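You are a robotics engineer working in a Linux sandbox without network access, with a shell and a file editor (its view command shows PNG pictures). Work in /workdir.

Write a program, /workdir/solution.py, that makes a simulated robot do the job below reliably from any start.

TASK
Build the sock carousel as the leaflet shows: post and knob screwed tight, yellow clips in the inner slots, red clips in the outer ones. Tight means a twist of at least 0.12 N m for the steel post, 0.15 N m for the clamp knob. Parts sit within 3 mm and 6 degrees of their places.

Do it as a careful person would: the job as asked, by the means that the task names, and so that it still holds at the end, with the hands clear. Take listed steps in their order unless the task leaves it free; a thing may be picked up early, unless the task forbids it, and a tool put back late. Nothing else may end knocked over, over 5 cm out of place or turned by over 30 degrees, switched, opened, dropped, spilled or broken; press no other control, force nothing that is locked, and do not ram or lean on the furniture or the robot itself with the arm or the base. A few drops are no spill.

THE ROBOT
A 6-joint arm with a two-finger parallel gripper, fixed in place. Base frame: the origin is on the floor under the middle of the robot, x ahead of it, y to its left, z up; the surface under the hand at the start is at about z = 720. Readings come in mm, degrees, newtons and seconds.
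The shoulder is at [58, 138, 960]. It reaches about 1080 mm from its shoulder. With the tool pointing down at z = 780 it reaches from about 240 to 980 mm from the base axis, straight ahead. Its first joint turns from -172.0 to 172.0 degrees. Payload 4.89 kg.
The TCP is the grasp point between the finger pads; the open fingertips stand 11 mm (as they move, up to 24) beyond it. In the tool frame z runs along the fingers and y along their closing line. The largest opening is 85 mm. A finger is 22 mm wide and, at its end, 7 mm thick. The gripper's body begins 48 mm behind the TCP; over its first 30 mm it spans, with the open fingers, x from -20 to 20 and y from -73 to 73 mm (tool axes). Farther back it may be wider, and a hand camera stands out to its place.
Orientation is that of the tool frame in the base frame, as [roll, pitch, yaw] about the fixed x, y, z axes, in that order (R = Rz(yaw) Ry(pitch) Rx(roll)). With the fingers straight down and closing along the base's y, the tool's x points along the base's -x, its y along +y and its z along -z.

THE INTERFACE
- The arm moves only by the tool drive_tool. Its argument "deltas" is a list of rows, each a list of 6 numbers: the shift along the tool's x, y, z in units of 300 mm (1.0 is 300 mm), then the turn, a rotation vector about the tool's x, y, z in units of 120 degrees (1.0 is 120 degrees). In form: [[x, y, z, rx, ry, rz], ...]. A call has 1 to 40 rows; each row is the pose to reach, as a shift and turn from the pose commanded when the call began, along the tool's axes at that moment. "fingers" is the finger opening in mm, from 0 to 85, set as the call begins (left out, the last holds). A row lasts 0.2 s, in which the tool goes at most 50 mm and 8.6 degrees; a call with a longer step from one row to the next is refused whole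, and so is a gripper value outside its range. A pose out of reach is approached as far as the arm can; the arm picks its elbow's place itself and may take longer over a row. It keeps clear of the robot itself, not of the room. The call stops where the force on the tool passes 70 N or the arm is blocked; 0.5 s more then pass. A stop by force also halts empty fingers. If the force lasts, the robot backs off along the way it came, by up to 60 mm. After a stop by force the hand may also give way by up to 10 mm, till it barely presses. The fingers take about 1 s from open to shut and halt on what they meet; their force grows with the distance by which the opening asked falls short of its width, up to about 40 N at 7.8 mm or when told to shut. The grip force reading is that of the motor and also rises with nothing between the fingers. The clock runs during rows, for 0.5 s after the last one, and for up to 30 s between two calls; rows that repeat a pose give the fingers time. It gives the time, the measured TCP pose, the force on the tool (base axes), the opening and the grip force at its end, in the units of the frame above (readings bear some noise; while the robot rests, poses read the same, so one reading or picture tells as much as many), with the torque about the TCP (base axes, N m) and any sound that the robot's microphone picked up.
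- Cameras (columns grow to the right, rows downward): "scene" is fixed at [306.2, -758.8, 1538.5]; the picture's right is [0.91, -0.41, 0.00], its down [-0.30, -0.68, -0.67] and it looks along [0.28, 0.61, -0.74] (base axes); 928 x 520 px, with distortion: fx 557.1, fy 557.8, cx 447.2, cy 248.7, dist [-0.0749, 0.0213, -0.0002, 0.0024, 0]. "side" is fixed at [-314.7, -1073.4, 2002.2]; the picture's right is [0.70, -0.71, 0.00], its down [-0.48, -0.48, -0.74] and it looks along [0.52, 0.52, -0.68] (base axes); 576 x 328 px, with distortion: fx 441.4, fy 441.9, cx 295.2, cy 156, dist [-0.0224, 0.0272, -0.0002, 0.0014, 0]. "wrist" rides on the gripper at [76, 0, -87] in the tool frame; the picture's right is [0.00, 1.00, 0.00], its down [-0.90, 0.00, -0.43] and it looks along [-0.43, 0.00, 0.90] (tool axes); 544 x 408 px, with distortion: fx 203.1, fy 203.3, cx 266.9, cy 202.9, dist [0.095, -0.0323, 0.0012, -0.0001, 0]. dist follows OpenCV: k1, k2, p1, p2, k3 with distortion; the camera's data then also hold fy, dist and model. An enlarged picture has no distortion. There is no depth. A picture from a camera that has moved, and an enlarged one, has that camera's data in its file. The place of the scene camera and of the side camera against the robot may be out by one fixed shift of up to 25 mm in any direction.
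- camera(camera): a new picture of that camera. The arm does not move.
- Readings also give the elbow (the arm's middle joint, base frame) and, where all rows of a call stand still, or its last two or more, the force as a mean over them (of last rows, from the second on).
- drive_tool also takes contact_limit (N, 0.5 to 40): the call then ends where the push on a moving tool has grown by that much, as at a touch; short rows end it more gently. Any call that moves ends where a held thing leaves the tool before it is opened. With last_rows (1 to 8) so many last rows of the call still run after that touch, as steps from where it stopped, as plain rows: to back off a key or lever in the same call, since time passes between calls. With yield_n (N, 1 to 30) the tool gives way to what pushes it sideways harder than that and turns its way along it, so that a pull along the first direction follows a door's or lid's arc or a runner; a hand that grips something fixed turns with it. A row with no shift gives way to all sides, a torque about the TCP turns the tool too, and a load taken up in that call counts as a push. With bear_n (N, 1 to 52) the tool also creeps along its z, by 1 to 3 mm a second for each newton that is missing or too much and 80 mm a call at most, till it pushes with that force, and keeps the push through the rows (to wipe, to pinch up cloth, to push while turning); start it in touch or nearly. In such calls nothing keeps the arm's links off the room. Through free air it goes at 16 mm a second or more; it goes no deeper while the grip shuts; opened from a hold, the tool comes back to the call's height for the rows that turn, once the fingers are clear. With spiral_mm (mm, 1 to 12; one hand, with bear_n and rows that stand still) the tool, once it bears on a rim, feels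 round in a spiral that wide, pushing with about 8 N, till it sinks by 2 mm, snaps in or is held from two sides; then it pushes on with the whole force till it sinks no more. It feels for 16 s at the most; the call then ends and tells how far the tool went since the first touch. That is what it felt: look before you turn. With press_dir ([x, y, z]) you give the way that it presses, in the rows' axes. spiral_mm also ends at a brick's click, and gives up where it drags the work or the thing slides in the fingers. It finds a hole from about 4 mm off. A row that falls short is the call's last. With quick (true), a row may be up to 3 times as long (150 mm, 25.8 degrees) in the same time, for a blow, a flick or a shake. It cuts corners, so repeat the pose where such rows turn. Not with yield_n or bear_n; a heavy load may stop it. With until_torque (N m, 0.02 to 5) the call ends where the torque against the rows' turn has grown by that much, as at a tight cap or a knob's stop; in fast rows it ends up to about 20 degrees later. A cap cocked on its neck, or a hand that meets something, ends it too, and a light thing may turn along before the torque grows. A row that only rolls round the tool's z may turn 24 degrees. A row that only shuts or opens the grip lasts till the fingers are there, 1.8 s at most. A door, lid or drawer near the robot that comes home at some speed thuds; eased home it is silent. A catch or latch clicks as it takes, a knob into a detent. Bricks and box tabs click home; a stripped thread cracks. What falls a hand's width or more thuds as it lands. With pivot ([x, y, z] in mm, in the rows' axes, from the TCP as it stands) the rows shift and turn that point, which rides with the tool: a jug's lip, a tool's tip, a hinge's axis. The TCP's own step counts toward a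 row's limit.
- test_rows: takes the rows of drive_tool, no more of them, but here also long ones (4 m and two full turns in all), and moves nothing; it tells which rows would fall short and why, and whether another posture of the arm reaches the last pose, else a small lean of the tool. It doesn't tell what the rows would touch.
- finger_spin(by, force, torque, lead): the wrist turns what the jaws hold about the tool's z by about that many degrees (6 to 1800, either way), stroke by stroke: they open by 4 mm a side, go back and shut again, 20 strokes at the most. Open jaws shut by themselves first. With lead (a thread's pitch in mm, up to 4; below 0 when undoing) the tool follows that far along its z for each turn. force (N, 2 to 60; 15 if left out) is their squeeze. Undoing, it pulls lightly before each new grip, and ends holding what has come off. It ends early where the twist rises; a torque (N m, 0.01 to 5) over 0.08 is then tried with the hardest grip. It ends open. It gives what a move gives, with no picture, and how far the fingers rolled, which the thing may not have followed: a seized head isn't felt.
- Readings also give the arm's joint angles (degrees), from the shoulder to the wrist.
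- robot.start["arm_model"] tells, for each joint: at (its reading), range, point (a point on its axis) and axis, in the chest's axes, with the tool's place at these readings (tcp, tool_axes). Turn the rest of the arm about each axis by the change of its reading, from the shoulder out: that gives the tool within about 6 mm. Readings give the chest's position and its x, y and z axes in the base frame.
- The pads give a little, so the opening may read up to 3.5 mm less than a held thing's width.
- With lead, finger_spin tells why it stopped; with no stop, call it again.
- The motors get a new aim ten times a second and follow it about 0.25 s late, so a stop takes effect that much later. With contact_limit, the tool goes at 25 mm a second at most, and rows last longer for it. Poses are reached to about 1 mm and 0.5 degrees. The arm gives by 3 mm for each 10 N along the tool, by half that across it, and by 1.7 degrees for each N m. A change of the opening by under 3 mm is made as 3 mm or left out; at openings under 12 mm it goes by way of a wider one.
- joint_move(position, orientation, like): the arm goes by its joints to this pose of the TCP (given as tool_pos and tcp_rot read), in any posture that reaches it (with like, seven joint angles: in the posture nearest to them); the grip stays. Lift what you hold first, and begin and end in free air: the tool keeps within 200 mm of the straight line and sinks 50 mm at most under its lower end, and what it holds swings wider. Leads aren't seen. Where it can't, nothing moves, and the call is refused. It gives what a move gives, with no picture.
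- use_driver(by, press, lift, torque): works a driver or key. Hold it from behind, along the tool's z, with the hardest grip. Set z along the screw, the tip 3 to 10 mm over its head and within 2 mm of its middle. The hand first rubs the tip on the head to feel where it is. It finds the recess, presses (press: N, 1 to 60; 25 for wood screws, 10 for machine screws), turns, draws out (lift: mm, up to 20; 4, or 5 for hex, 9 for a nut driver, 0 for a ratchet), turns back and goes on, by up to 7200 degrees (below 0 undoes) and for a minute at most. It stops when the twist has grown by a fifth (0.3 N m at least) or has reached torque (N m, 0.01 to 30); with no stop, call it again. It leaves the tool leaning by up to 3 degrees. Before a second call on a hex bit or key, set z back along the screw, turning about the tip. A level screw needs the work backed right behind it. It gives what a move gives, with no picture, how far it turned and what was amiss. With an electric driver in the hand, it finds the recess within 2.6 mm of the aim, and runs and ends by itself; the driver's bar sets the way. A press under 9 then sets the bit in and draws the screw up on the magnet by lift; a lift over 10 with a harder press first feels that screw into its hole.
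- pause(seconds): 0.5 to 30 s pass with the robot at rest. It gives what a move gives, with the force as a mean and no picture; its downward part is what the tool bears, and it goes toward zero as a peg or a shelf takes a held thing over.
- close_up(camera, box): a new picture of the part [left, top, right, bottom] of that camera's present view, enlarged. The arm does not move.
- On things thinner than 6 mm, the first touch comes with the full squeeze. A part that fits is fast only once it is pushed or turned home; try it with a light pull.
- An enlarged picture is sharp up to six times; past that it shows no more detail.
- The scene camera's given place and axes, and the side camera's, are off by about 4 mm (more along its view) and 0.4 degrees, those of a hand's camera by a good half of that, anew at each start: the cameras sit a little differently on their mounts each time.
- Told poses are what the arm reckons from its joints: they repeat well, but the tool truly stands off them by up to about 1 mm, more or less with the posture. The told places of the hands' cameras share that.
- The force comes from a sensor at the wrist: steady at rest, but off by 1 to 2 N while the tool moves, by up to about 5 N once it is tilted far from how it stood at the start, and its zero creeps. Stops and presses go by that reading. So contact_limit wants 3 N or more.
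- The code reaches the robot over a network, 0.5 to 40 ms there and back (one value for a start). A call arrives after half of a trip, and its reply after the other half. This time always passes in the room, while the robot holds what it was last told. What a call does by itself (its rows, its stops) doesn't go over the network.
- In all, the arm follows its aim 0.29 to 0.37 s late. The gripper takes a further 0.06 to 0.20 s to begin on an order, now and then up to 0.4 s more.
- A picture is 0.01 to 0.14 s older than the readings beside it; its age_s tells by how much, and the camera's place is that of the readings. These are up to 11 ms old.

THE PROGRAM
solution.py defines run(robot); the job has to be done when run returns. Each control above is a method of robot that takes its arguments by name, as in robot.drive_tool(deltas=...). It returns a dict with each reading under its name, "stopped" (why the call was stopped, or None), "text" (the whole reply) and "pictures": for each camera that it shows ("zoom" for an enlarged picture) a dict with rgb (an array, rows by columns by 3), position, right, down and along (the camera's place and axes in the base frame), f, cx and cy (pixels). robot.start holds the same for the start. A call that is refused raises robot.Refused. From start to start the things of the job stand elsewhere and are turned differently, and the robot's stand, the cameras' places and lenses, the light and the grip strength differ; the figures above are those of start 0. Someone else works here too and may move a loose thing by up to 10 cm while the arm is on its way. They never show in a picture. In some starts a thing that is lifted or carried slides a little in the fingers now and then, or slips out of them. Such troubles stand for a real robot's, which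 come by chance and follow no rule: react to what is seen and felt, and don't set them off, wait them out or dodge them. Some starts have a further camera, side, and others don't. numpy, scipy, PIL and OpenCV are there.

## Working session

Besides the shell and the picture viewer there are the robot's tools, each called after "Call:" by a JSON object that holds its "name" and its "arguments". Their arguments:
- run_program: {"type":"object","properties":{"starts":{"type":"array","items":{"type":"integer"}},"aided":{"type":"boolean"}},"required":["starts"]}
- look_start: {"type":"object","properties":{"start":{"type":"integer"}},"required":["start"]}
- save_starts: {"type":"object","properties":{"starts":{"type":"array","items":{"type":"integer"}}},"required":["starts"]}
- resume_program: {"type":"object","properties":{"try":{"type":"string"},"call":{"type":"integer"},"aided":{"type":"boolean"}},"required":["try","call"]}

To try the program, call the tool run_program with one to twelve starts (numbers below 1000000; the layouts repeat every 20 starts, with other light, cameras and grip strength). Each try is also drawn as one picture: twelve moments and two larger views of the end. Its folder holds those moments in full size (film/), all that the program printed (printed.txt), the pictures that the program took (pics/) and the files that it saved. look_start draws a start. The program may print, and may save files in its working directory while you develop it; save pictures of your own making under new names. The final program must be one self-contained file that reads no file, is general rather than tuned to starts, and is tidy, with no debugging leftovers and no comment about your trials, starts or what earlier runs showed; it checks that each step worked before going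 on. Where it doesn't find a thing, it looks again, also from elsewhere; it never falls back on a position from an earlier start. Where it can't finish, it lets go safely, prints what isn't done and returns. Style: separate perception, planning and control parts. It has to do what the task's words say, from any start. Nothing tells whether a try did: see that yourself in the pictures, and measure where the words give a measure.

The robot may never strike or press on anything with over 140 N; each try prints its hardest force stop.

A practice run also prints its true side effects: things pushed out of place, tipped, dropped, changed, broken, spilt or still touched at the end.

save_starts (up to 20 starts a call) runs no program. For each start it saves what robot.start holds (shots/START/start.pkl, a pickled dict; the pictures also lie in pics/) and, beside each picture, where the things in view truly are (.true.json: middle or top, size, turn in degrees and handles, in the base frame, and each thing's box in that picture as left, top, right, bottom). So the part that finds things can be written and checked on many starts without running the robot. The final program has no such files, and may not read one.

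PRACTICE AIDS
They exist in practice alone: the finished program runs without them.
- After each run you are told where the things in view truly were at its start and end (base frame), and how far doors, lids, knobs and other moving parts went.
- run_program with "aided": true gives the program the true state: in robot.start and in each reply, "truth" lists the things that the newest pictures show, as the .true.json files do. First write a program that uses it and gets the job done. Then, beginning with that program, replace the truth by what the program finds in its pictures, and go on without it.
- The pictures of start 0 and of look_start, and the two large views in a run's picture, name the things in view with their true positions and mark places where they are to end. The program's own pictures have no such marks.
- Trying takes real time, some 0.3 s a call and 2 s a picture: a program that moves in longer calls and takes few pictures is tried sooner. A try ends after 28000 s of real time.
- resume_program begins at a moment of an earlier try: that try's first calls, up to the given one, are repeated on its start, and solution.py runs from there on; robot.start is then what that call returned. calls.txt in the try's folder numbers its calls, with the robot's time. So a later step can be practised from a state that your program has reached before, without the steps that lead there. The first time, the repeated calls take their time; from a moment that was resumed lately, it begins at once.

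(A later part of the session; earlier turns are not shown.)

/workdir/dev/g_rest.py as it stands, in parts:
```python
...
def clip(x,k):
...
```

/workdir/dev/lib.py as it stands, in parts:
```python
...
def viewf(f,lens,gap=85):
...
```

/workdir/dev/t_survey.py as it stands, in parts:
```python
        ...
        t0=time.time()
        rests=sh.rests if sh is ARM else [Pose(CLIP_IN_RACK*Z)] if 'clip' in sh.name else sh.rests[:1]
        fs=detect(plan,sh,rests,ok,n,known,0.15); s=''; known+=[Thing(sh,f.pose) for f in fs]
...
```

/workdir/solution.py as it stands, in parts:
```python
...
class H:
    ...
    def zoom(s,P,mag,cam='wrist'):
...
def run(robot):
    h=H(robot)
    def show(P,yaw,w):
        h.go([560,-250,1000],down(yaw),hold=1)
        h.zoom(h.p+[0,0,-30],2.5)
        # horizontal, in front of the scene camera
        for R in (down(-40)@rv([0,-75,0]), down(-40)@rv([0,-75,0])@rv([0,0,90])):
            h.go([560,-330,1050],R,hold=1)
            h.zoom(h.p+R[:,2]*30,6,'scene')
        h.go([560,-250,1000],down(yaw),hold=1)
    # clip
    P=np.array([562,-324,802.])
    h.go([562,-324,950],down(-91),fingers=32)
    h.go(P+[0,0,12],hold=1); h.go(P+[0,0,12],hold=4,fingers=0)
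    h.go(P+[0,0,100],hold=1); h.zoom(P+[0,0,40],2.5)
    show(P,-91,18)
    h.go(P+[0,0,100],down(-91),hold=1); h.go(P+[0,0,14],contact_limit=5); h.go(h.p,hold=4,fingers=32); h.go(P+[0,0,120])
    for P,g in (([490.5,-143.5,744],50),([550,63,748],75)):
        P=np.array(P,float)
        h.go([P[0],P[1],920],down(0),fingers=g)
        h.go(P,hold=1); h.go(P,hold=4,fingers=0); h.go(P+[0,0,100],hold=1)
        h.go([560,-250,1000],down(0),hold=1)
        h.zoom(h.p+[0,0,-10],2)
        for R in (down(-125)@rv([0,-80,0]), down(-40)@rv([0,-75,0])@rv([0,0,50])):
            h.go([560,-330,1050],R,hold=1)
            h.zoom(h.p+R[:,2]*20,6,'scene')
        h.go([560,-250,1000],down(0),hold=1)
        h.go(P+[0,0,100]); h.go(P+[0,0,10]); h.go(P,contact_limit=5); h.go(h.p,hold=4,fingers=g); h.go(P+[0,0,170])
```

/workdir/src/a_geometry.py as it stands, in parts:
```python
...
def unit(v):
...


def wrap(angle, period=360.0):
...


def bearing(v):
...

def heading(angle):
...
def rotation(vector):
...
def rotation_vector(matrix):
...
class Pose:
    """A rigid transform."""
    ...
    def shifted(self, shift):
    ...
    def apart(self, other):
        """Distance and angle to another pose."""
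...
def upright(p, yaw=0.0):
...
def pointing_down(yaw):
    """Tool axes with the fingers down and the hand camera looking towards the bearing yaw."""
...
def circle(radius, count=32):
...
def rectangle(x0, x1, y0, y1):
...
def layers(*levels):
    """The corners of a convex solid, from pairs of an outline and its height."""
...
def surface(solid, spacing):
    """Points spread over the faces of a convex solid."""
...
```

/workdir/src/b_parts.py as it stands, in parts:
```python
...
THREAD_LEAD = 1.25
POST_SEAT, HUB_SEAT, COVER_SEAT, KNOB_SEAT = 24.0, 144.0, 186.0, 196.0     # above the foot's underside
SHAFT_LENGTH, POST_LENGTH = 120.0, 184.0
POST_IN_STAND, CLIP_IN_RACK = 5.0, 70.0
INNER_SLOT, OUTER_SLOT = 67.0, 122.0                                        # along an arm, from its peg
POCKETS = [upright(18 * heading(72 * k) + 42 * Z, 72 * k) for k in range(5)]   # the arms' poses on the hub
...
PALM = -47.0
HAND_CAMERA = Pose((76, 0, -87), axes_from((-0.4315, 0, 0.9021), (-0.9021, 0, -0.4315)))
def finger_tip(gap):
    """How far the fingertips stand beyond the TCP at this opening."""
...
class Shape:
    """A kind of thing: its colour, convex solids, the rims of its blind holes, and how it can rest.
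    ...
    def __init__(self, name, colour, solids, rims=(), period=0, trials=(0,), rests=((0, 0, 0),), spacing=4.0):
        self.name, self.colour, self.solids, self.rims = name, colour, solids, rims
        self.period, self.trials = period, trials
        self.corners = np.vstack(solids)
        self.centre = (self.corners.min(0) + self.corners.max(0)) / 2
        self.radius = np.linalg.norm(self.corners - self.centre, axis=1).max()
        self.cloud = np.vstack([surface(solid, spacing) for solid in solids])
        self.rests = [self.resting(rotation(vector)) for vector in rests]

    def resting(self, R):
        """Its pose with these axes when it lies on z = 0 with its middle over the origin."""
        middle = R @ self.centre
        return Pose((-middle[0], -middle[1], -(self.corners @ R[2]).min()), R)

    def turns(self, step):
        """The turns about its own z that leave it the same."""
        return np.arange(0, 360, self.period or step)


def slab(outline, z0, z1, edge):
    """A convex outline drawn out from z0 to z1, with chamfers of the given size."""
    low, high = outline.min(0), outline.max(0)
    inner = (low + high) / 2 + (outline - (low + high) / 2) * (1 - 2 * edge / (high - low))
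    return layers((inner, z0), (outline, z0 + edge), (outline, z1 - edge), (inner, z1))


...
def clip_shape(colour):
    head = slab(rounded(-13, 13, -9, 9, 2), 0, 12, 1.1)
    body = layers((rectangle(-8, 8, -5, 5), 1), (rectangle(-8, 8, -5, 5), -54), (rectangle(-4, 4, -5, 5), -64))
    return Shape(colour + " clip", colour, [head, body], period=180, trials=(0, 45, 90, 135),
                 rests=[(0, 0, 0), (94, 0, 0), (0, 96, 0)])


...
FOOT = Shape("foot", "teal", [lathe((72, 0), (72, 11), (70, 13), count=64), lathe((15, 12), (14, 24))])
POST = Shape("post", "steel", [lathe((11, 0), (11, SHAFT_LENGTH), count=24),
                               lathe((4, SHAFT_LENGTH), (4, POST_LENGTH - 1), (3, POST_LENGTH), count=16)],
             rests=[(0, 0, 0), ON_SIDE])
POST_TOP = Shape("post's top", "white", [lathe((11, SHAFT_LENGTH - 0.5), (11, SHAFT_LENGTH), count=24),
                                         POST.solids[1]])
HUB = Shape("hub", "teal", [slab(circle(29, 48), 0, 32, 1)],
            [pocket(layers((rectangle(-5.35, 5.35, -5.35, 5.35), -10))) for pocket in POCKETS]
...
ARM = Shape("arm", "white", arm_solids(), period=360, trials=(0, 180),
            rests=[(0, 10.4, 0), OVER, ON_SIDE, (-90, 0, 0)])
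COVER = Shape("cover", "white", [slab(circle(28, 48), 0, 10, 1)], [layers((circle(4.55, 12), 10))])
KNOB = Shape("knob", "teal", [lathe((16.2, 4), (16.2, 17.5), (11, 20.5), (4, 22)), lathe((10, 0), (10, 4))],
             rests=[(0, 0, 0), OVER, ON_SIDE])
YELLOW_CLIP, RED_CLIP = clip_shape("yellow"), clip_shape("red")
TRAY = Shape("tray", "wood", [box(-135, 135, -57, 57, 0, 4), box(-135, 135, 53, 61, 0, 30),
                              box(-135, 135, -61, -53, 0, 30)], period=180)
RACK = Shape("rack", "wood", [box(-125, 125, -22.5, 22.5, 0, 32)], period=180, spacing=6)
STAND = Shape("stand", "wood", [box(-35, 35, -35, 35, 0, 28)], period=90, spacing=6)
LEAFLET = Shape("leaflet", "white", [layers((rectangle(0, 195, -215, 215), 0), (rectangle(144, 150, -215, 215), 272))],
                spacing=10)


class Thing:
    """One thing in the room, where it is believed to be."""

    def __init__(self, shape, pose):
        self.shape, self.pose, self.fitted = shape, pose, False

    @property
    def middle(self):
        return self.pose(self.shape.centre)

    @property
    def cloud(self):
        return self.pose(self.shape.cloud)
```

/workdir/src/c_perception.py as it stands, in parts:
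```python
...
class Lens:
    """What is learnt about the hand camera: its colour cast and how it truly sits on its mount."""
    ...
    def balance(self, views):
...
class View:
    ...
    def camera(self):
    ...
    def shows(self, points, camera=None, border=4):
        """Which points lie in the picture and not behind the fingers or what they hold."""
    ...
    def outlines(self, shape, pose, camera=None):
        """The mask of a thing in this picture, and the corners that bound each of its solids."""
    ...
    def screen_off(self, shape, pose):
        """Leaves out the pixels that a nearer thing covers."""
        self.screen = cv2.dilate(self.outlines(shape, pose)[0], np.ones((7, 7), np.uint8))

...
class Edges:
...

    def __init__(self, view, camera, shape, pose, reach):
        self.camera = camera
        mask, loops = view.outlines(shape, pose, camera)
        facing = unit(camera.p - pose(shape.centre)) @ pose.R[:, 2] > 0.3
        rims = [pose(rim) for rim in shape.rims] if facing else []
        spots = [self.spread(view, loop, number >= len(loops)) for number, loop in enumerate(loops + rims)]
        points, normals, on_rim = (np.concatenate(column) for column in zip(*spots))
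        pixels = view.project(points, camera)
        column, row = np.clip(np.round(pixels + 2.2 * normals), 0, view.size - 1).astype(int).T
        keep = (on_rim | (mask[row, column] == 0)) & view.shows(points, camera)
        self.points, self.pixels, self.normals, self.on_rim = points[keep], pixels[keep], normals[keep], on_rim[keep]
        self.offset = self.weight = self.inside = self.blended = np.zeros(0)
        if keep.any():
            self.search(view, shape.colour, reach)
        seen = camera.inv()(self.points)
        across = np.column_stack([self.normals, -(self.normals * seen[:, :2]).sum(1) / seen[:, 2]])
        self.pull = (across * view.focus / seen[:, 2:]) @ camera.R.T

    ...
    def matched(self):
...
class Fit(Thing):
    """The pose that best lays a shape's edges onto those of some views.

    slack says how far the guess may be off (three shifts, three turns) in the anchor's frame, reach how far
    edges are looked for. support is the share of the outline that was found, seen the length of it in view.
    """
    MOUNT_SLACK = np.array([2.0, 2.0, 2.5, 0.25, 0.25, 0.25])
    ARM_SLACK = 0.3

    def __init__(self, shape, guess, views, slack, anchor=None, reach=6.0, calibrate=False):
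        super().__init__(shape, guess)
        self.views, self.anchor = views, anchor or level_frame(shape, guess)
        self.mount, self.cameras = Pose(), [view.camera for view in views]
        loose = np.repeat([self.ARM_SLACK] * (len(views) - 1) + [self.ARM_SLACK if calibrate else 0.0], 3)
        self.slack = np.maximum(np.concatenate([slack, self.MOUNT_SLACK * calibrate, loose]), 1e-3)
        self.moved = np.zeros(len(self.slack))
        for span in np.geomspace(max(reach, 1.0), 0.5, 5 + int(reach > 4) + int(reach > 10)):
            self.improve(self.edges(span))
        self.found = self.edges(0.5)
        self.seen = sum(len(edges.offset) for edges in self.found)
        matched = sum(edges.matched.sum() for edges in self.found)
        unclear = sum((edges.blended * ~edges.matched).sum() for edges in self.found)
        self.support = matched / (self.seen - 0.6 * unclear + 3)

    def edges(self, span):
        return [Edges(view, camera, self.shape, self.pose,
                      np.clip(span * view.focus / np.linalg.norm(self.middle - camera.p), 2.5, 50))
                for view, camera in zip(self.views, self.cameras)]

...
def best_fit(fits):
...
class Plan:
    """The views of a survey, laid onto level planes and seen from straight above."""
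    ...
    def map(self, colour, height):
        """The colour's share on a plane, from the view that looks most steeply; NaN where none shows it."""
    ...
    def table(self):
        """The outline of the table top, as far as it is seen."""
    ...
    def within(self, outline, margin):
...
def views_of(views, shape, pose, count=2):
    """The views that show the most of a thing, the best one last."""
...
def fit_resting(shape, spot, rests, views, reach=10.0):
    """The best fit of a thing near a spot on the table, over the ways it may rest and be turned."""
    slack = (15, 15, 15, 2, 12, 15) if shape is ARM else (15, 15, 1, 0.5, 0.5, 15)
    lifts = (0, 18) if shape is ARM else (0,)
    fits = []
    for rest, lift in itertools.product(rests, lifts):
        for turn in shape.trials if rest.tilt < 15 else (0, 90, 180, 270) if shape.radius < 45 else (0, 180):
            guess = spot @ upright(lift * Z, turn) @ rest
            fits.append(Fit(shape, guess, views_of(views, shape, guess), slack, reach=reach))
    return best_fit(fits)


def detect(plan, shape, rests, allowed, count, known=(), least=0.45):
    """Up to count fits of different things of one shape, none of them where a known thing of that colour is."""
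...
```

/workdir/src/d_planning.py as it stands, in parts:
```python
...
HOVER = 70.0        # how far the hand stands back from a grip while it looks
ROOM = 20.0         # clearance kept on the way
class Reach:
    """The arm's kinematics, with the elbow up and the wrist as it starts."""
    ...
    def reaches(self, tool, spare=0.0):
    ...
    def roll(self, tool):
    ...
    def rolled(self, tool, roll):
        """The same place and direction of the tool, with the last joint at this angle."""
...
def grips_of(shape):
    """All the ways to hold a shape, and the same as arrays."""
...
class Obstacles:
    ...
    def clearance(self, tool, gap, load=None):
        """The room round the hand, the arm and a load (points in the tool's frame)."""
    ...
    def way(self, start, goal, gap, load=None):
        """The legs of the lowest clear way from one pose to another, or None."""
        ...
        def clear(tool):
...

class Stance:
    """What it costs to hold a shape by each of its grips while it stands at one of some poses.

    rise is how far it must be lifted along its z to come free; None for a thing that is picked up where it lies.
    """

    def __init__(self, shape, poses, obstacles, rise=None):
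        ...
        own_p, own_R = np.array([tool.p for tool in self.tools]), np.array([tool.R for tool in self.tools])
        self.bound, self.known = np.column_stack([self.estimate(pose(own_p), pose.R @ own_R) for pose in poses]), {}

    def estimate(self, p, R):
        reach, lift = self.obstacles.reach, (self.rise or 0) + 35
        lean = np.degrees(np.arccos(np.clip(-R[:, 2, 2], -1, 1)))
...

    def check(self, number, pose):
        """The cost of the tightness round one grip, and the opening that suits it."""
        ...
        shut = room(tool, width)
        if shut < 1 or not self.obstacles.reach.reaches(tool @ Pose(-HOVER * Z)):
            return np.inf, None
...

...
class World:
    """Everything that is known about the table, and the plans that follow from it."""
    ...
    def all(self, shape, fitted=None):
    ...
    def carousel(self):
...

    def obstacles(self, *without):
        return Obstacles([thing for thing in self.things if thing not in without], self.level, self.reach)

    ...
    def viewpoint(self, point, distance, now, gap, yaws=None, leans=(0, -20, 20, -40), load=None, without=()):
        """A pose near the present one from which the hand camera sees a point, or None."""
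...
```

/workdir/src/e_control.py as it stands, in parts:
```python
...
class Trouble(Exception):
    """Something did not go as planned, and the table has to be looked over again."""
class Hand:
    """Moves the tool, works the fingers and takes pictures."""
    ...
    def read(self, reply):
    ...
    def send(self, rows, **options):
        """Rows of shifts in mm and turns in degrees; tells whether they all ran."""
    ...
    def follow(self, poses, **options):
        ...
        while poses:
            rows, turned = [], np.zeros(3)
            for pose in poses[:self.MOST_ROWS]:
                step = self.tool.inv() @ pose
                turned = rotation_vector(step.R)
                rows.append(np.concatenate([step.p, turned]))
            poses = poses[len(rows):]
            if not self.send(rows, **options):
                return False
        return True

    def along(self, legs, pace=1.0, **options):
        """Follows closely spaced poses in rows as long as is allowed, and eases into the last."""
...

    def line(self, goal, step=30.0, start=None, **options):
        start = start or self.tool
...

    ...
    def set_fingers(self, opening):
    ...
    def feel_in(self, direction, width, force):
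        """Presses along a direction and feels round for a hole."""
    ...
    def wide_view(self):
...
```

```bash
cd /workdir; python3 - <<'E'
p='src/e_control.py'; s=open(p).read()
s=s.replace('''            rows, turned = [], np.zeros(3)
            for pose in poses[:self.MOST_ROWS]:
                step = self.tool.inv() @ pose
                turned = rotation_vector(step.R)
                rows.append(np.concatenate([step.p, turned]))
            poses = poses[len(rows):]
            if not self.send(rows, **options):
''','''            steps, poses = [self.tool.inv() @ pose for pose in poses[:self.MOST_ROWS]], poses[self.MOST_ROWS:]
            if not self.send([np.concatenate([step.p, rotation_vector(step.R)]) for step in steps], **options):
''')
s=s.replace("def line(self, goal, step=30.0, start=None, **options):","def line(self, goal, step, start=None):")
s+='''

class Mover:
    """Takes the hand, and what it holds, round the things on the table."""

    def __init__(self, hand, world):
        self.hand, self.world = hand, world
        self.held = self.grip = self.in_hand = None

    @property
    def load(self):
        return self.in_hand(self.held.shape.cloud[::3]) if self.held else None

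    def travel(self, goal, opening=None):
        options = {} if opening is None or self.held else {"fingers": float(opening)}
        legs = self.world.obstacles().way(self.hand.tool, goal, max([self.hand.gap, *options.values()]), self.load)
        if legs is None:
            raise Trouble("there is no clear way")
        self.hand.along(legs, **options)
        self.check_hold()
        if max(self.hand.tool.apart(goal)) > 6:
            raise Trouble(f"the hand did not get there ({self.hand.stopped})")

    def check_hold(self):
        if self.held and self.hand.gap < max(self.grip.width - 5, 0.55 * self.grip.width):
            name, self.held = self.held.shape.name, None
            raise Trouble(f"the {name} has left the fingers")

    def take(self, thing, grip, tool):
        """Goes in from the hovering pose and shuts the fingers on a thing."""
        self.hand.move(tool, step=10, contact_limit=6)
        if self.hand.tool.apart(tool)[0] > 3 or abs(self.hand.set_fingers(0) - grip.width) > 3:
            self.hand.set_fingers(grip.width + 12)
            self.back_off()
            self.world.shunned.append((thing.shape, grip))
            raise Trouble(f"the fingers did not get hold of the {thing.shape.name}")
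        self.held, self.grip, self.in_hand = thing, grip, grip.held.inv()

    def release(self):
        """Lets go of the thing in hand and draws back."""
        thing, self.held = self.held, None
        thing.pose = self.hand.tool @ self.in_hand
        self.hand.set_fingers(self.grip.width + 12)
        self.back_off()
        return thing

    def back_off(self, distance=HOVER):
        self.hand.move(self.hand.tool @ Pose(-distance * Z))

    def view(self, points=None, margin=12.0):
        """A picture of the points, or a wide one, with the thing in hand left out."""
        view = self.hand.wide_view() if points is None else self.hand.view(points, margin)
        if self.held:
            view.screen_off(self.held.shape, self.hand.tool @ self.in_hand)
        return view
'''
open(p,'w').write(s)
p='src/b_parts.py'; s=open(p).read()
s=s.replace('''        self.cloud = np.vstack([surface(solid, spacing) for solid in solids])
        self.rests = [self.resting(rotation(vector)) for vector in rests]
''','''        self.rests = [self.resting(rotation(vector)) for vector in rests]

    @functools.cached_property
    def cloud(self):
        return np.vstack([surface(solid, self.spacing) for solid in self.solids])
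''').replace("self.period, self.trials = period, trials","self.period, self.trials, self.spacing = period, trials, spacing")
a=s.index("    def turns(self, step):"); b=s.index("def slab(")
s=s[:a].rstrip()+"\n\n\n"+s[b:]
s=s.replace('''class Thing:''','''PARTS = {POST: 1, HUB: 1, ARM: 5, COVER: 1, KNOB: 1, YELLOW_CLIP: 5, RED_CLIP: 5}      # in the leaflet's order
CLIP_SLOTS = {YELLOW_CLIP: INNER_SLOT, RED_CLIP: OUTER_SLOT}
FIXTURES = {TRAY: 1, RACK: 2, STAND: 1}


class Thing:''').replace("spacing=10)\n\n\nPARTS","spacing=10)\nPARTS")
open(p,'w').write(s)
p='src/c_perception.py'; s=open(p).read()
s=s.replace("def __init__(self, view, camera, shape, pose, reach):","def __init__(self, view, camera, shape, pose, reach, floor):")
s=s.replace("& view.shows(points, camera)\n        self.points","& view.shows(points, camera) & (points[:, 2] > floor)\n        self.points")
s=s.replace("anchor=None, reach=6.0, calibrate=False):","anchor=None, reach=6.0, floor=-np.inf, calibrate=False):").replace("self.views, self.anchor = views, anchor","self.views, self.floor, self.anchor = views, floor, anchor")
s=s.replace("np.linalg.norm(self.middle - camera.p), 2.5, 50))","np.linalg.norm(self.middle - camera.p), 2.5, 50), self.floor)")
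s=s.replace("edges are looked for. support is","edges are looked for; what lies below floor is hidden. support is")
s=s.replace('''        self.screen = cv2.dilate(self.outlines(shape, pose)[0], np.ones((7, 7), np.uint8))''','''        mask = cv2.dilate(self.outlines(shape, pose)[0], np.ones((7, 7), np.uint8))
        self.screen = mask if self.screen is None else self.screen | mask''')
s=s.replace('''            fits.append(Fit(shape, guess, views_of(views, shape, guess), slack, reach=reach))''','''            floor = spot.p[2] + 34 if rest is IN_RACK else -np.inf
            fits.append(Fit(shape, guess, views_of(views, shape, guess), slack, reach=reach, floor=floor))''')
open(p,'w').write(s)
p='src/b_parts.py'; s=open(p).read()
s=s.replace("POST_IN_STAND, CLIP_IN_RACK = 5.0, 70.0","IN_STAND, IN_RACK = Pose(5 * Z), Pose(70 * Z)                               # how the post and the clips are laid out")
s=s.replace('''    return Shape(colour + " clip", colour, [head, body], period=180, trials=(0, 45, 90, 135),
                 rests=[(0, 0, 0), (94, 0, 0), (0, 96, 0)])''','''    shape = Shape(colour + " clip", colour, [head, body], period=180, trials=(0, 45, 90, 135),
                  rests=[(86.5, 0, 0), (0, 85, 0)])
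    shape.rests.insert(0, IN_RACK)
    return shape''')
open(p,'w').write(s)
E
sed -i 's/\[Pose(CLIP_IN_RACK\*Z)\]/[IN_RACK]/' dev/t_survey.py
cat > src/f_scout.py <<'E'


# ======================================================================================
# Looking: where the hand camera goes, and what is made of its pictures
# ======================================================================================
class Scout:
    """Keeps the world's picture of the table up to date."""
    ROUND = [(28, 570, 0), (-8, 570, 0), (-44, 570, 0), (-42, 830, -20), (-10, 830, -20), (22, 830, -20)]
    OTHER_ROUND = [(42, 700, -8), (10, 690, -8), (-26, 690, -8), (-58, 700, -8), (-26, 480, 0), (10, 480, 0)]

    def __init__(self, mover):
        self.mover, self.hand, self.world = mover, mover.hand, mover.world
        self.lens = self.hand.lens

    def tour(self, stops):
        """Wide pictures from above: each stop is a bearing, a radius and a lean."""
        views = []
        for turn, radius, lean in stops:
            tool = Pose(radius * heading(turn) + (self.world.level + 370) * Z, pointing_down(turn) @ rotation(lean * Y))
            if self.world.obstacles().clearance(tool, 85, self.mover.load) > ROOM:
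                self.mover.travel(tool, 85)
                views.append(self.mover.view())
        return views

    def survey(self, first=False):
        """Looks the whole table over, and once more from elsewhere if something is missing."""
        views = self.tour(self.ROUND)
        if first:
            self.lens.balance(views)
            self.take_stock(views, usual=True)
            self.calibrate()
        if not self.take_stock(views, usual=True) and not self.take_stock(views):
            self.take_stock(views + self.tour(self.OTHER_ROUND))

    def take_stock(self, views, usual=False):
        """Finds everything anew, in its usual attitude or in any; tells whether nothing is missing."""
        world, plan = self.world, Plan(views, self.world.level, (760, -100), 760)
        world.table = plan.table() if world.table is None else world.table
        if world.table is None:
            raise Trouble("the table is not in view")
        allowed = plan.within(world.table, 30)
        leaflet = plan.leaflet(world.table)
        leaflets = world.all(LEAFLET) if leaflet is None else [Thing(LEAFLET, leaflet)]
        for thing in leaflets:
            allowed &= ~plan.covered([Thing(LEAFLET_SHADE, thing.pose)])
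        complete = self.find_carousel(plan, allowed)
        found = world.carousel() + leaflets
        for shape, count in FIXTURES.items():
            seen = detect(plan, shape, shape.rests, allowed, count, found, least=0.15)
            found += [Thing(shape, thing.pose) for thing in (seen if len(seen) == count else world.all(shape) or seen)]
        for shape, count in PARTS.items():
            count -= len(world.all(shape, fitted=True)) + bool(self.mover.held and self.mover.held.shape is shape)
            if count and shape is POST:
                seen = find_post(plan, allowed, found, usual)
            else:
                rests = shape.rests[:1 + (shape is ARM)] if usual else shape.rests
                seen = detect(plan, shape, rests, allowed, count, found, least=0.55) if count else []
            found += [Thing(shape, thing.pose) for thing in seen]
            complete &= len(seen) == count
        world.things = found
        return complete

    def find_carousel(self, plan, allowed):
        """Finds the foot, moves what is built on it along, and leaves that out of the plan."""
        world = self.world
        seen = detect(plan, FOOT, FOOT.rests, allowed, 1, least=0.3)
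        if seen and not world.all(FOOT):
            world.things.append(Thing(FOOT, upright(seen[0].pose.p)))
            world.things[-1].fitted = True
        elif seen and self.follow_foot(seen[0], 3.0):
            self.find_turn(plan.views)
        for view, thing in itertools.product(plan.views, world.carousel()[1:]):
            view.screen_off(thing.shape, thing.pose)
        plan.maps.clear()
        return bool(seen)

    def follow_foot(self, fit, tolerance):
        """Shifts the carousel to where the foot is seen, if that is farther off than the tolerance."""
        shift = (fit.pose.p - self.world.all(FOOT)[0].pose.p) * (1, 1, 0)
        if np.linalg.norm(shift) > tolerance:
            self.world.move_carousel(Pose(shift))
        return np.linalg.norm(shift) > tolerance

    def find_turn(self, views):
        """Finds how the hub and what it carries are turned on the post; tells whether that went well."""
        hubs, arms = self.world.all(HUB, fitted=True), self.world.all(ARM, fitted=True)
        if not hubs:
            return True
        hub = hubs[0].pose
        shape = Shape("arms", "white", [(hub.inv() @ arm.pose)(solid) for arm in arms for solid in ARM.solids[:6]]
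                      ) if arms else HUB
        best = None
        for turn in sorted(np.arange(-180, 180, 9) if 0 < len(arms) < 5 else np.arange(-36, 36, 9), key=abs):
            guess = hub.turned(turn * Z)
            fit = Fit(shape, guess, views_of(views, shape, guess), (2, 2, 1, 0.5, 0.5, 8), upright(hub.p), reach=12)
            best = fit if best is None or fit.support > best.support else best
            if best.support > 0.75:
                break
        if best.support > 0.4:
            turn = Pose().turned(wrap(best.pose.yaw - hub.yaw) * Z, about=hub.p)
            self.world.move_carousel(turn)
        return best.support > 0.4

    def calibrate(self):
        """Learns how the camera sits on the hand, from views of the hub from several sides."""
        for hub in self.world.all(HUB):
            outward, views = bearing(hub.middle), []
            for yaw, lean in ((0, -22), (0, 20), (85, 0), (-95, 0)):
                tool = self.world.viewpoint(hub.middle, 175, self.hand.tool, 85, [outward + yaw], (lean, lean - 15))
                if tool is not None:
                    self.mover.travel(tool)
                    views.append(self.hand.view(hub.pose(HUB.corners), 20))
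            if len(views) > 2:
                fit = Fit(HUB, hub.pose, views, (8, 8, 0.7, 0.2, 0.2, 8), reach=6, calibrate=True)
                if min(edges.matched.mean() if len(edges.offset) else 0 for edges in fit.found) > 0.6:
                    self.lens.correction = self.lens.correction @ fit.mount
                    return

    def sight(self, thing):
        """Measures a loose thing from where the hand is."""
        shape, pose, level = thing.shape, thing.pose, self.world.level
        floor = level + 34 if shape in CLIP_SLOTS and pose.tilt < 30 else -np.inf
        if shape is POST and pose.tilt < 30:
            shape = POST_TOP
        views = [self.mover.view(pose(shape.corners), 16)]
        slack = (8, 8, 4, 2, 4, 8) if shape is ARM else (8, 8, 1.5, 1, 1, 8 * bool(shape.period or pose.tilt > 30))
        fit = Fit(shape, pose, views, slack, reach=7, floor=floor)
        if fit.support < 0.75:
            wider = Fit(shape, pose, views, np.maximum(slack, (12, 12, 5, 10, 10, 0)), reach=14, floor=floor)
            fit = wider if wider.support > fit.support + 0.1 else fit
        if fit.support < 0.55 or fit.seen < 40:
            raise Trouble(f"the {thing.shape.name} is not where it was")
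        thing.pose = fit.pose
        return fit

    def sight_in_hand(self, view):
        """Measures how the thing in hand lies between the fingers."""
        mover, shape = self.mover, self.mover.held.shape
        pads = view.tool @ Pose((finger_tip(view.gap) - 8) * Z)
        slack = (3, 0.7, 3, 0.7, 3, {0: 0, 72: 3}.get(shape.period, 0.7))
        view.screen, best = None, None
        for turn, reach in ((0, 4), (0, 12), (10, 10), (-10, 10), (22, 10), (-22, 10), (36, 10), (-36, 10)):
            guess = (view.tool @ mover.in_hand).turned(turn * pads.R[:, 1], about=pads.p)
            fit = Fit(shape, guess, [view], np.multiply(slack, 1 + (reach > 4)), pads, reach)
            best = fit if best is None or fit.support > best.support + 0.08 else best
            if best.support > 0.75 or shape is POST:
                break
        if best.support > 0.45:
            mover.in_hand = view.tool.inv() @ best.pose
        elif shape is not POST:
            raise Trouble(f"the {shape.name} is not seen in the fingers")
        view.screen_off(shape, view.tool @ mover.in_hand)

    def sight_foot(self, view, tolerance=1.5):
        foot = self.world.all(FOOT)[0]
        fit = Fit(FOOT, foot.pose, [view], (6, 6, 0.7, 0.2, 0.2, 0), reach=8)
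        if fit.support < 0.35 or fit.seen < 40:
            raise Trouble("the foot is not where it was")
        self.follow_foot(fit, tolerance)

    def sight_fitted(self, view, thing, slack, least=0.4):
        """Measures a part of the carousel."""
        shape, floor = thing.shape, -np.inf
        if shape is POST:
            covered = self.world.all(HUB, fitted=True)
            shape, floor = POST_TOP, covered[0].pose.p[2] + 34 if covered else floor
        elif shape is ARM or shape in CLIP_SLOTS:
            floor = thing.pose.p[2] - (11 if shape is ARM else 0.5)
        fit = Fit(shape, thing.pose, [view], slack, upright(thing.pose.p, thing.pose.yaw), 4, floor)
        if fit.support < least + 0.25:
            fit = best_fit([fit, Fit(shape, thing.pose, [view], np.multiply(slack, 2), fit.anchor, 10, floor)])
        return fit if fit.support > least and fit.seen > 25 else None


def find_post(plan, allowed, known, usual):
    """The post, in its stand or lying on the table."""
    for stand in (thing for thing in known if thing.shape is STAND):
        guess = upright(stand.pose.p) @ IN_STAND
        fit = Fit(POST_TOP, guess, views_of(plan.views, POST_TOP, guess), (5, 5, 1, 0.5, 0.5, 0), reach=8)
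        if fit.support > 0.35:
            return [fit]
    return [] if usual else detect(plan, POST_LYING, POST.rests[1:], allowed, 1, known, least=0.4)
E
cat > src/g_job.py <<'E'


# ======================================================================================
# The job
# ======================================================================================
Joint = collections.namedtuple("Joint", "rise play aside push")
Joint.__doc__ = """How a part goes in: how deep, how far short of that it may come to rest, how far to one side
it waits while its place is looked at, and the force that ends the push."""
JOINTS = {POST: Joint(12, 8, 35, 5), HUB: Joint(64, 2.5, 38, 8), ARM: Joint(26, 2.5, 20, 4),
          COVER: Joint(22, 2.5, 36, 6), KNOB: Joint(12, 9.5, 25, 5),
          YELLOW_CLIP: Joint(64, 2.5, 14, 5), RED_CLIP: Joint(64, 2.5, 14, 5)}
TIGHT = 0.26        # N m


class Job:
    """The steps of the leaflet, each checked before the next."""
    MOST_TROUBLES = 8

    def __init__(self, robot):
        self.hand, self.world = Hand(robot, Lens()), World(Reach(robot.start))
        self.mover = Mover(self.hand, self.world)
        self.scout = Scout(self.mover)
        self.tight, self.home = set(), None

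    def next_step(self):
        """What is to be done next, as a name and a call; None when all is done."""
        for shape, count in PARTS.items():
            if len(self.world.all(shape, fitted=True)) < count:
                return f"fit the {shape.name}", lambda: self.fit_part(shape)
            if shape in (POST, KNOB) and shape not in self.tight:
                return f"screw the {shape.name} tight", lambda: self.screw(shape)
        return None

    def build(self):
        self.scout.survey(first=True)
        self.work()

    def work(self):
        troubles = 0
        while (step := self.next_step()) and troubles < self.MOST_TROUBLES:
            try:
                if troubles:
                    self.recover(troubles)
                self.next_step()[1]()
                troubles = 0
                print("done:", step[0])
            except Trouble as trouble:
                troubles += 1
                print(f"trouble ({step[0]}): {trouble}")

    def recover(self, troubles):
        if self.mover.held and troubles > 1:
            self.put_down(self.home)
        self.scout.survey()

    # ---------------------------------------------------------------- fitting one part
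    def goals(self, shape):
        """The poses in which a part can go onto the carousel as it stands."""
        world = self.world
        if shape is ARM:
            goals = [world.all(HUB, fitted=True)[0].pose @ pocket for pocket in POCKETS]
        elif shape in CLIP_SLOTS:
            goals = [arm.pose @ upright(CLIP_SLOTS[shape] * X, turn)
                     for arm in world.all(ARM, fitted=True) for turn in (0, 180)]
        else:
            axis = (world.all(POST, fitted=True) or world.all(FOOT))[0].pose.p * (1, 1, 0)
            height = world.level + {POST: POST_SEAT, HUB: HUB_SEAT, COVER: COVER_SEAT, KNOB: KNOB_SEAT}[shape]
            ahead = world.reach.roll(Pose(axis + height * Z, pointing_down(0)))
            goals = [upright(axis + height * Z, ahead + yaw) for yaw in range(0, 360, shape.period or 15)]
        taken = [thing.pose.p for thing in world.all(shape, fitted=True)]
        return [goal for goal in goals if all(np.linalg.norm(goal.p - p) > 11 for p in taken)]

    def fit_part(self, shape):
        if not self.mover.held:
            self.make_room(shape)
        for _ in range(4):
            if not self.mover.held:
                route = self.fetch(shape)
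                if not route.final:
                    self.put_down(route.goal)
                    continue
            return self.seat()
        raise Trouble(f"the {shape.name} can't be gripped the right way")

    def fetch(self, shape):
        """Picks up a loose part by a grip that suits its next stop."""
        world, mover, rise = self.world, self.mover, JOINTS[shape].rise
        foot = world.all(FOOT)[0].pose.p
        for thing in sorted(world.all(shape, fitted=False), key=lambda thing: np.linalg.norm(thing.middle - foot)):
            for _ in range(4):
                route, planned = world.route(thing, self.goals(shape), rise), thing.pose
                if route is None:
                    break
                mover.travel(planned @ route.grip.tool @ Pose(-HOVER * Z), route.opening)
                self.scout.sight(thing)
                tool = thing.pose @ route.grip.tool
                if (max(tool.apart(planned @ route.grip.tool)) < 7
                        and world.obstacles(thing).clearance(tool, route.opening) > 0):
                    self.lift(thing, route.grip, tool)
                    return route
        raise Trouble(f"no {shape.name} can be picked up")

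    def lift(self, thing, grip, tool):
        self.mover.take(thing, grip, tool)
        self.world.things.remove(thing)
        self.home, force = thing.pose, self.hand.force
        self.hand.move(self.hand.tool.shifted(40 * Z), step=20)
        self.mover.check_hold()
        if np.linalg.norm(self.hand.force - force) > 12:
            print("heavy", self.hand.force, force)

    def put_down(self, pose):
        """Sets the thing in hand down in a pose."""
        mover, thing = self.mover, self.mover.held
        mover.travel(pose.shifted(40 * Z) @ mover.in_hand.inv())
        self.scout.sight_in_hand(self.hand.view(self.hand.tool(mover.in_hand(thing.shape.corners))))
        self.hand.move(pose.shifted(12 * Z) @ mover.in_hand.inv())
        self.hand.move(pose.shifted(-2.5 * Z) @ mover.in_hand.inv(), step=2, contact_limit=3)
        mover.check_hold()
        self.world.things.append(mover.release())

    def choose_goal(self, shape):
        """The goal that suits the way the part lies in the hand."""
        joint, mover, obstacles = JOINTS[shape], self.mover, self.world.obstacles()
        best = np.inf, None
        for goal in self.goals(shape):
            tool = goal @ mover.in_hand.inv()
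            cost = float(awkwardness(self.world.reach, tool.p[None], tool.R[None], joint.rise)[0])
            if cost < best[0] and min(obstacles.clearance(tool @ Pose(-back * Z), mover.grip.width + 8)
                                      for back in (0, 25, HOVER)) > -1:
                best = cost, goal
        if best[1] is None:
            raise Trouble(f"the {shape.name} can't be fitted as it is held")
        return best[1]

    def aim(self, shape, goal):
        """Measures the part in hand and its place in one picture, and gives the goal as it is seen."""
        world, scout = self.world, self.scout
        target = {POST: FOOT, HUB: POST, COVER: POST, KNOB: POST, ARM: HUB}.get(shape, ARM)
        target = min(world.all(target, fitted=True), key=lambda thing: np.linalg.norm(thing.middle - goal.p))
        mouth = goal(box(-25, 25, -25, 25, 0, 0) + (JOINTS[shape].rise + shape.corners[:, 2].min()) * Z)
        around = world.all(FOOT)[0].pose(FOOT.corners) if shape in (POST, KNOB) else mouth
        view = self.hand.view(np.vstack([self.hand.tool(self.mover.in_hand(shape.corners)), mouth, around]), 6)
        scout.sight_in_hand(view)
        if shape in (POST, KNOB):
            scout.sight_foot(view, 0.0 if shape is POST else 1.5)
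        else:
            slack = {POST: (2, 2, 0.5, 0.2, 0.2, 0), HUB: (1, 1, 0.5, 1, 1, 5), ARM: (1.5, 1.5, 0.7, 0.5, 0.5, 2)}
            fit = scout.sight_fitted(view, target, slack[target.shape], 0.3)
            if fit is None:
                raise Trouble(f"the {target.shape.name} is not where it was")
            world.settle(target, fit.pose)
        return min(self.goals(shape), key=lambda other: sum(other.apart(goal)))

    def seat(self):
        """Puts the part in hand into its place, lets go and checks it."""
        hand, mover = self.hand, self.mover
        shape = mover.held.shape
        joint, goal = JOINTS[shape], self.choose_goal(shape)

        def tool_at(height):
            return goal @ Pose(height * Z) @ mover.in_hand.inv()

        def height_now():
            return (goal.inv() @ hand.tool @ mover.in_hand).p[2]

        for attempt in range(4):
            waiting = tool_at(joint.rise + 24)
            mover.travel(waiting.shifted(joint.aside * unit((goal.p - waiting(HAND_CAMERA.p)) * (1, 1, 0))))
            goal = self.aim(shape, goal)
            hand.move(tool_at(joint.rise + 14), tool_at(joint.rise + 8), step=15)
            hand.move(tool_at(joint.rise + 6), tool_at(-2), step=5, contact_limit=joint.push)
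            mover.check_hold()
            if height_now() > joint.play and (attempt or shape.period in (0, 72)):
                hand.feel_in(-goal.R[:, 2], 3, 9)
                mover.check_hold()
            if height_now() < joint.play:
                break
            hand.move(hand.tool.shifted((joint.rise + 24 - height_now()) * goal.R[:, 2]), step=15)
        else:
            raise Trouble(f"the {shape.name} does not go in")
        thing = mover.release()
        self.world.things.append(thing)
        thing.pose = goal.shifted(max((thing.pose.p - goal.p)[2], 0) * Z) if shape in (POST, KNOB) else goal
        self.confirm(thing)

    def confirm(self, thing):
        """Checks with a picture that a part sits where it was put."""
        corners = thing.pose((POST_TOP if thing.shape is POST else thing.shape).corners)
        fit = self.scout.sight_fitted(self.hand.view(corners), thing, (2, 2, 2, 2, 2, 3 * bool(thing.shape.period)), 0.35)
        if fit is None or np.linalg.norm(fit.middle - thing.pose(fit.shape.centre)) > 6:
            raise Trouble(f"the {thing.shape.name} is not seen in its place")
        thing.fitted = True
        if thing.shape is ARM:
            thing.pose = fit.pose

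    # ---------------------------------------------------------------- screwing
    def screw(self, shape):
        """Runs the post or the knob down its thread, stroke by stroke, and tightens it."""
        hand, mover, reach = self.hand, self.mover, self.world.reach
        thing = self.world.all(shape, fitted=True)[0]
        width, height = (22, POST_LENGTH + PALM + 2) if shape is POST else (32.5, 3.5 + finger_tip(32.5))
        seat, opening = self.world.level + (POST_SEAT if shape is POST else KNOB_SEAT), width + 9

        def hold_pose(roll):
            return reach.rolled(Pose(thing.pose.p + height * Z, pointing_down(0)), roll)

        mover.travel(hold_pose(-162).shifted(45 * Z), opening)
        hand.move(hold_pose(-162), step=5, contact_limit=4)
        for stroke in range(14):
            if abs(hand.set_fingers(0) - width) > 3:
                hand.set_fingers(opening)
                mover.back_off()
                raise Trouble(f"the fingers did not get hold of the {shape.name}")
            before = reach.roll(hand.tool)
            sink = min(THREAD_LEAD * (162 - before) / 360, max(thing.pose.p[2] - seat, 0))
            met = not hand.roll(162 - before, sink, until_torque=0.13)
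            turned = reach.roll(hand.tool) - before
            thing.pose = thing.pose.shifted(-sink * turned / (162 - before) * Z)
            print("stroke", stroke, turned, hand.torque, hand.force, hand.tool.p, thing.pose.p[2] - seat)
            hand.set_fingers(opening)
            if met and self.tighten(width, opening, hold_pose):
                self.tight.add(shape)
                break
            hand.roll(-162 - reach.roll(hand.tool))
        mover.back_off()
        if shape not in self.tight:
            raise Trouble(f"the {shape.name} does not come tight")
        thing.pose.p[2] = seat
        if shape is KNOB:
            self.find_turn()

    def tighten(self, width, opening, hold_pose):
        """A slow last turn from a fresh grip; tells whether the twist rose as far as it should."""
        hand, reach = self.hand, self.world.reach
        if reach.roll(hand.tool) > 90:
            hand.roll(-108)
        rest = hand.torque[2]
        hand.set_fingers(0)
        before = reach.roll(hand.tool)
        met = not hand.roll(70, step=2, until_torque=TIGHT)
        twist_now = hand.torque[2] - rest
        print("tighten", met, reach.roll(hand.tool) - before, twist_now)
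        hand.set_fingers(opening)
        return met

    def find_turn(self):
        hub = self.world.all(HUB, fitted=True)[0]
        self.mover.travel(self.world.viewpoint(hub.middle, 330, self.hand.tool, 85), 85)
        if not self.scout.find_turn([self.mover.view()]):
            raise Trouble("the arms are not seen")

    # ---------------------------------------------------------------- moving the carousel
    def make_room(self, shape):
        pass


def run(robot):
    Job(robot).build()
E
python3 - <<'E'
p='/workdir/src/d_planning.py'; s=open(p).read()
a=s.index("    def estimate(self, p, R):"); b=s.index("    def check(self, number, pose):")
s=s[:a]+s[b:]
s=s.replace('''        self.bound, self.known = np.column_stack([self.estimate(pose(own_p), pose.R @ own_R) for pose in poses]), {}
''','''        self.bound = np.column_stack([awkwardness(obstacles.reach, pose(own_p), pose.R @ own_R, rise or 0)
                                      for pose in poses])
        self.known = {}
''')
s=s.replace('''class Stance:''','''def awkwardness(reach, p, R, rise):
    """The cost of many tool poses, from which the tool must also rise and draw back."""
    lean = np.degrees(np.arccos(np.clip(-R[:, 2, 2], -1, 1)))
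    glance = np.degrees(np.arccos(np.clip(-R[:, 2] @ HAND_CAMERA.R[:, 2], -1, 1)))
    cost = (lean / 22) ** 2 + (R[:, 2, 1] / 0.25) ** 2 + (np.maximum(glance - 50, 0) / 15) ** 2
    strain = np.max([reach.strain(p + shift, R) for shift in (0, (rise + 40) * Z, -HOVER * R[..., 2])], axis=0)
    return np.where(lean < 95, cost + strain, np.inf)


class Stance:''')
s=s.replace("if shut < 1 or not self.obstacles.reach.reaches(tool @ Pose(-HOVER * Z)):","if shut < 1:")
s=s.replace('''    def obstacles(self, *without):''','''    def move_carousel(self, motion):
        for thing in self.carousel():
            thing.pose = motion @ thing.pose

    def settle(self, thing, pose):
        """Takes a new measure of a fitted part, and moves what it carries along."""
        motion = pose @ thing.pose.inv()
        for other in self.carousel():
            near = np.linalg.norm((other.middle - thing.middle)[:2]) < 60
            if other is thing or thing.shape is HUB and other.shape is ARM or (
                    thing.shape is ARM and other.shape in CLIP_SLOTS and near):
                other.pose = motion @ other.pose

    def obstacles(self, *without):''')
open(p,'w').write(s)
p='/workdir/src/b_parts.py'; s=open(p).read()
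s=s.replace('''PARTS = {''','''LEAFLET_SHADE = Shape("ground behind the leaflet", "white", [layers((rectangle(0, 1, -215, 215), 0),
                                                                    (rectangle(700, 701, -480, 480), 1))])
PARTS = {''').replace('''HUB = Shape(''','''POST_LYING = Shape("post", "white", POST.solids)
HUB = Shape(''')
open(p,'w').write(s)
E
cat > dev/harness.py <<'E'


# ---- dev harness (not in the final build)
import pickle, time, os, sys, builtins
np.set_printoptions(precision=2, suppress=True, linewidth=220)
SHAPES = {k: v for k, v in list(globals().items()) if isinstance(v, Shape)}
class Counting:
    def __init__(s, robot, n=0): s._r = robot; s.start = robot.start; s.Refused = robot.Refused; s.n = n; s.t = robot.start.get('time_s', 0); s.last = robot.start
    def __getattr__(s, k):
        f = getattr(s._r, k)
        def call(**kw):
            s.n += 1; r = f(**kw)
            if 'time_s' in r: s.t = r['time_s']; s.last = r
            if r.get('stopped'): print('   stop:', r['stopped'][:110])
            return r
        return call
ROB = None
def print(*a, **k): builtins.print('[%d %.0fs]' % (ROB.n, ROB.t), *a, **k, flush=True)
def fp(p): return '%s yaw %.1f tilt %.1f' % (p.p.round(1), p.yaw, p.tilt)
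_fit = Fit.__init__; FITS = []
def _fit_init(self, shape, guess, *a, **k):
    _fit(self, shape, guess, *a, **k); self.guess = guess; FITS.append(self); del FITS[:-12]
Fit.__init__ = _fit_init
def overlay(name, fits):
    v = fits[-1].views[-1]; im = np.clip(v.smooth, 0, 255).astype(np.uint8)[:, :, ::-1].copy()
    for f in fits:
        if f.views[-1] is v:
            e = f.found[-1]
            for p, m in zip(e.pixels, e.matched): cv2.circle(im, tuple(np.round(p * 16).astype(int)), 14, (255, 0, 0) if m else (255, 0, 255), -1, shift=4)
    cv2.imwrite('o%04d_%s.jpg' % (ROB.n, name), im)
def traced(cls, name, show=True):
    f = getattr(cls, name)
    def g(self, *a, **k):
        FITS.clear()
        try: return f(self, *a, **k)
        finally:
            if FITS:
                best = {}
                for x in FITS:
                    if x.shape not in best or x.support > best[x.shape].support: best[x.shape] = x
                for x in best.values(): print('  ', name, x.shape.name, 'sup %.2f n%d' % (x.support, x.seen), 'moved', x.moved[:6], 'tries', sum(y.shape is x.shape for y in FITS))
                overlay(name, list(best.values()))
    setattr(cls, name, g)
traced(Scout, 'sight'); traced(Job, 'aim'); traced(Job, 'confirm'); traced(Scout, 'find_turn'); traced(Scout, 'calibrate')
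_route = World.route
def route(self, thing, goals, rise):
    t = time.process_time(); r = _route(self, thing, goals, rise)
    if r is None: print('   route', thing.shape.name, fp(thing.pose), None, '%.1fs' % (time.process_time() - t))
    else:
        a, b = thing.pose @ r.grip.tool, r.goal @ r.grip.held
        print('   route', thing.shape.name, fp(thing.pose), 'cost %.1f' % r.cost, 'at', r.grip.tool.p.round(), 'lean %.0f/%.0f j6 %.0f/%.0f' % (180 - a.tilt, 180 - b.tilt, self.reach.roll(a), self.reach.roll(b)), 'open', r.opening, '' if r.final else 'VIA ' + fp(r.goal), '%.1fs' % (time.process_time() - t))
    return r
World.route = route
_move = Hand.move
def move(self, *goals, **k):
    r = _move(self, *goals, **k)
    if 'contact_limit' in k or os.environ.get('ALLMOVES'): print('   move err', self.tool.p - goals[-1].p, 'F', self.force, 'gap', self.gap)
    return r
Hand.move = move
_feel = Hand.feel_in
def feel(self, *a):
    p = self.tool.p; _feel(self, *a); print('   SPIRAL', self.tool.p - p, self.force, ROB.last['text'][:200].replace('\n', ' '))
Hand.feel_in = feel
_stock = Scout.take_stock
def stock(self, *a, **k):
    t = time.process_time(); r = _stock(self, *a, **k)
    print('   stock', r, dict(collections.Counter(t.shape.name for t in self.world.things if not t.fitted)), '%.1fs' % (time.process_time() - t), 'corr', self.lens.correction.p, rotation_vector(self.lens.correction.R)); return r
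Scout.take_stock = stock
class Pk(pickle.Pickler):
    def persistent_id(s, o):
        if isinstance(o, Shape): return next(k for k, v in SHAPES.items() if v is o)
        if o is ROB: return 'ROB'
        if isinstance(o, type) and o.__name__ in globals() and globals()[o.__name__] is o: return 'cls:' + o.__name__
class Un(pickle.Unpickler):
    def persistent_load(s, k): return ROB if k == 'ROB' else globals()[k[4:]] if k.startswith('cls:') else SHAPES[k]
_next = Job.next_step; SAVED = set()
def next_step(self):
    if ROB.n not in SAVED:
        SAVED.add(ROB.n); self.hand.camera = {k: (v if k != 'rgb' else np.zeros(v.shape[:2] + (0,))) for k, v in self.hand.camera.items()}
        with open('ck%04d.pkl' % ROB.n, 'wb') as f: Pk(f).dump(self)
    r = _next(self)
    if r and STOP and STOP in r[0]: return None
    return r
Job.next_step = next_step
def run(robot):
    global ROB
    if RESUME:
        ROB = Counting(robot, int(RESUME[-8:-4])); job = Un(open(RESUME, 'rb')).load()
        EXPERIMENT(job) if EXPERIMENT else job.work()
    else:
        ROB = Counting(robot); Job(ROB).build()
E
cat > build.sh <<'E'
#!/bin/bash
# build.sh final | build.sh dev [resume.pkl] [stop-text] [experiment.py]
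cd /workdir
if [ "$1" = final ]; then cat src/*.py > solution.py
else { cat src/*.py dev/harness.py; echo "RESUME='${2:+/workdir/$2}'; STOP='$3'; EXPERIMENT=None"; [ -n "$4" ] && cat "$4"; } > solution.py; fi
python3 -m py_compile solution.py && wc -l solution.py
E
chmod +x build.sh; ./build.sh dev "" "arm"
cat > dev/t_plan.py <<'E'
exec(open('/workdir/dev/lib.py').read())
for sh in (FOOT,POST,HUB,COVER,KNOB,ARM,YELLOW_CLIP):
    t=time.time(); print(sh.name,len(grips_of(sh)[0]),len(sh.cloud),'%.1fs'%(time.time()-t))
class R: pass
for k in map(int,sys.argv[1:]):
    rob=R(); rob.start=pickle.load(open(f'/workdir/shots/{k}/start.pkl','rb'))
    job=Job(rob); w=job.world
    vs=[viewf(f,job.hand.lens) for f in sorted(glob.glob(f'/workdir/runs/008_start{k}/pics/*zoom.png'))]
    job.hand.lens.balance(vs); t=time.time(); print('start',k,job.scout.take_stock(vs,True),'%.1fs'%(time.time()-t),'foot r',np.hypot(*w.all(FOOT)[0].pose.p[:2]).round())
    for sh,n in PARTS.items():
        foot=w.all(FOOT)[0].pose.p
        for th in sorted(w.all(sh,False),key=lambda t:np.linalg.norm(t.middle-foot)):
            t=time.time(); goals=job.goals(sh); r=w.route(th,goals,JOINTS[sh].rise)
            if r is None: print('  ',sh.name,'NONE r=%.0f'%np.hypot(*th.middle[:2]),'%.1fs'%(time.time()-t)); th.pose=goals[0]
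            else:
                a,b=th.pose@r.grip.tool,r.goal@r.grip.held
                if r.cost>4 or not r.final or time.time()-t>1: print('  ',sh.name,'r=%.0f'%np.hypot(*th.middle[:2]),'cost %.1f'%r.cost,r.grip.tool.p.round(),'lean %.0f/%.0f j6 %.0f/%.0f'%(180-a.tilt,180-b.tilt,w.reach.roll(a),w.reach.roll(b)),r.opening,'' if r.final else 'VIA tilt %.0f'%r.goal.tilt,'%.1fs'%(time.time()-t))
                th.pose=r.goal if r.final else goals[0]
            th.fitted=True
E
python3 dev/t_plan.py 0 2 5 18
```

```text
1727 solution.py
foot 240 2652 0.2s
post 1200 908 0.2s
hub 1152 778 0.1s
cover 1536 426 0.1s
knob 1728 284 0.1s
arm 1750 1086 1.7s
yellow clip 152 316 0.0s
start 0 True 8.9s foot r 705.0
   cover r=419 cost 1.4 [ 6. -2. 23.] lean 0/0 j6 -8/-0 70  22.6s
   knob r=573 cost 6.3 [-11.   0.  30.] lean 30/30 j6 -52/-17 46.5  3.0s
   yellow clip r=762 cost 7.5 [-12.   0.  27.] lean 30/30 j6 35/51 32  0.4s
   yellow clip r=719 cost 7.0 [-12.   0.  27.] lean 30/30 j6 33/-52 32  0.4s
start 2 True 7.9s foot r 661.0
   arm r=472 cost 10.2 [ 44.   0. -23.] lean 23/60 j6 -135/-19 38 VIA tilt 90 3.1s
   arm r=647 cost 5.4 [31.  0. 21.] lean 9/5 j6 -110/142 38  0.2s
   cover r=830 cost 1.9 [-0. -3. 25.] lean 8/8 j6 63/0 70  8.9s
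   knob NONE r=541 17.5s
   yellow clip r=689 cost 8.5 [12. -0. 27.] lean 30/30 j6 -138/48 32  0.5s
   yellow clip r=736 cost 7.1 [-12.   0.  27.] lean 30/30 j6 46/50 32  0.7s
   yellow clip r=642 cost 6.7 [ 0.  4. 30.] lean 10/10 j6 -44/52 40  0.6s
start 5 False 8.0s foot r 930.0
   arm r=929 cost 4.2 [34.  0. 11.] lean 13/5 j6 151/141 38  0.0s
   arm r=690 cost 5.4 [29.  0. 16.] lean 10/10 j6 89/71 38  0.1s
   cover NONE r=1047 38.1s
   knob r=628 cost 1.8 [-5.  3. 32.] lean 15/15 j6 -2/0 46.5  1.7s
   yellow clip r=779 cost 6.6 [ 0.  8. 29.] lean 20/20 j6 -38/-24 40  0.2s
   yellow clip r=733 cost 8.3 [ 0.  8. 29.] lean 20/20 j6 -41/24 40  0.3s
   yellow clip NONE r=689 0.4s
   red clip r=826 cost 7.2 [ 0.  8. 29.] lean 20/20 j6 -53/-28 40  0.1s
   red clip r=786 cost 10.6 [ 0. 12. 27.] lean 30/30 j6 -57/27 40  0.1s
   red clip NONE r=748 0.2s
start 18 False 9.0s foot r 858.0
   arm r=979 cost 6.4 [37.  0. 16.] lean 20/10 j6 -3/40 38  0.1s
   arm r=1015 cost 7.8 [52.  0. 11.] lean 24/15 j6 -132/62 38  0.0s
   cover r=741 cost 1.7 [ 5. -3. 23.] lean 0/0 j6 4/0 70  17.4s
   knob r=652 cost 0.6 [ 0.  0. 30.] lean 0/0 j6 -5/0 46.5  1.8s
   red clip r=814 cost 4.3 [ 8. -0. 29.] lean 20/20 j6 49/-67 32  0.2s
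   red clip r=773 cost 5.3 [ 8. -0. 29.] lean 20/20 j6 45/0 32  0.1s
```

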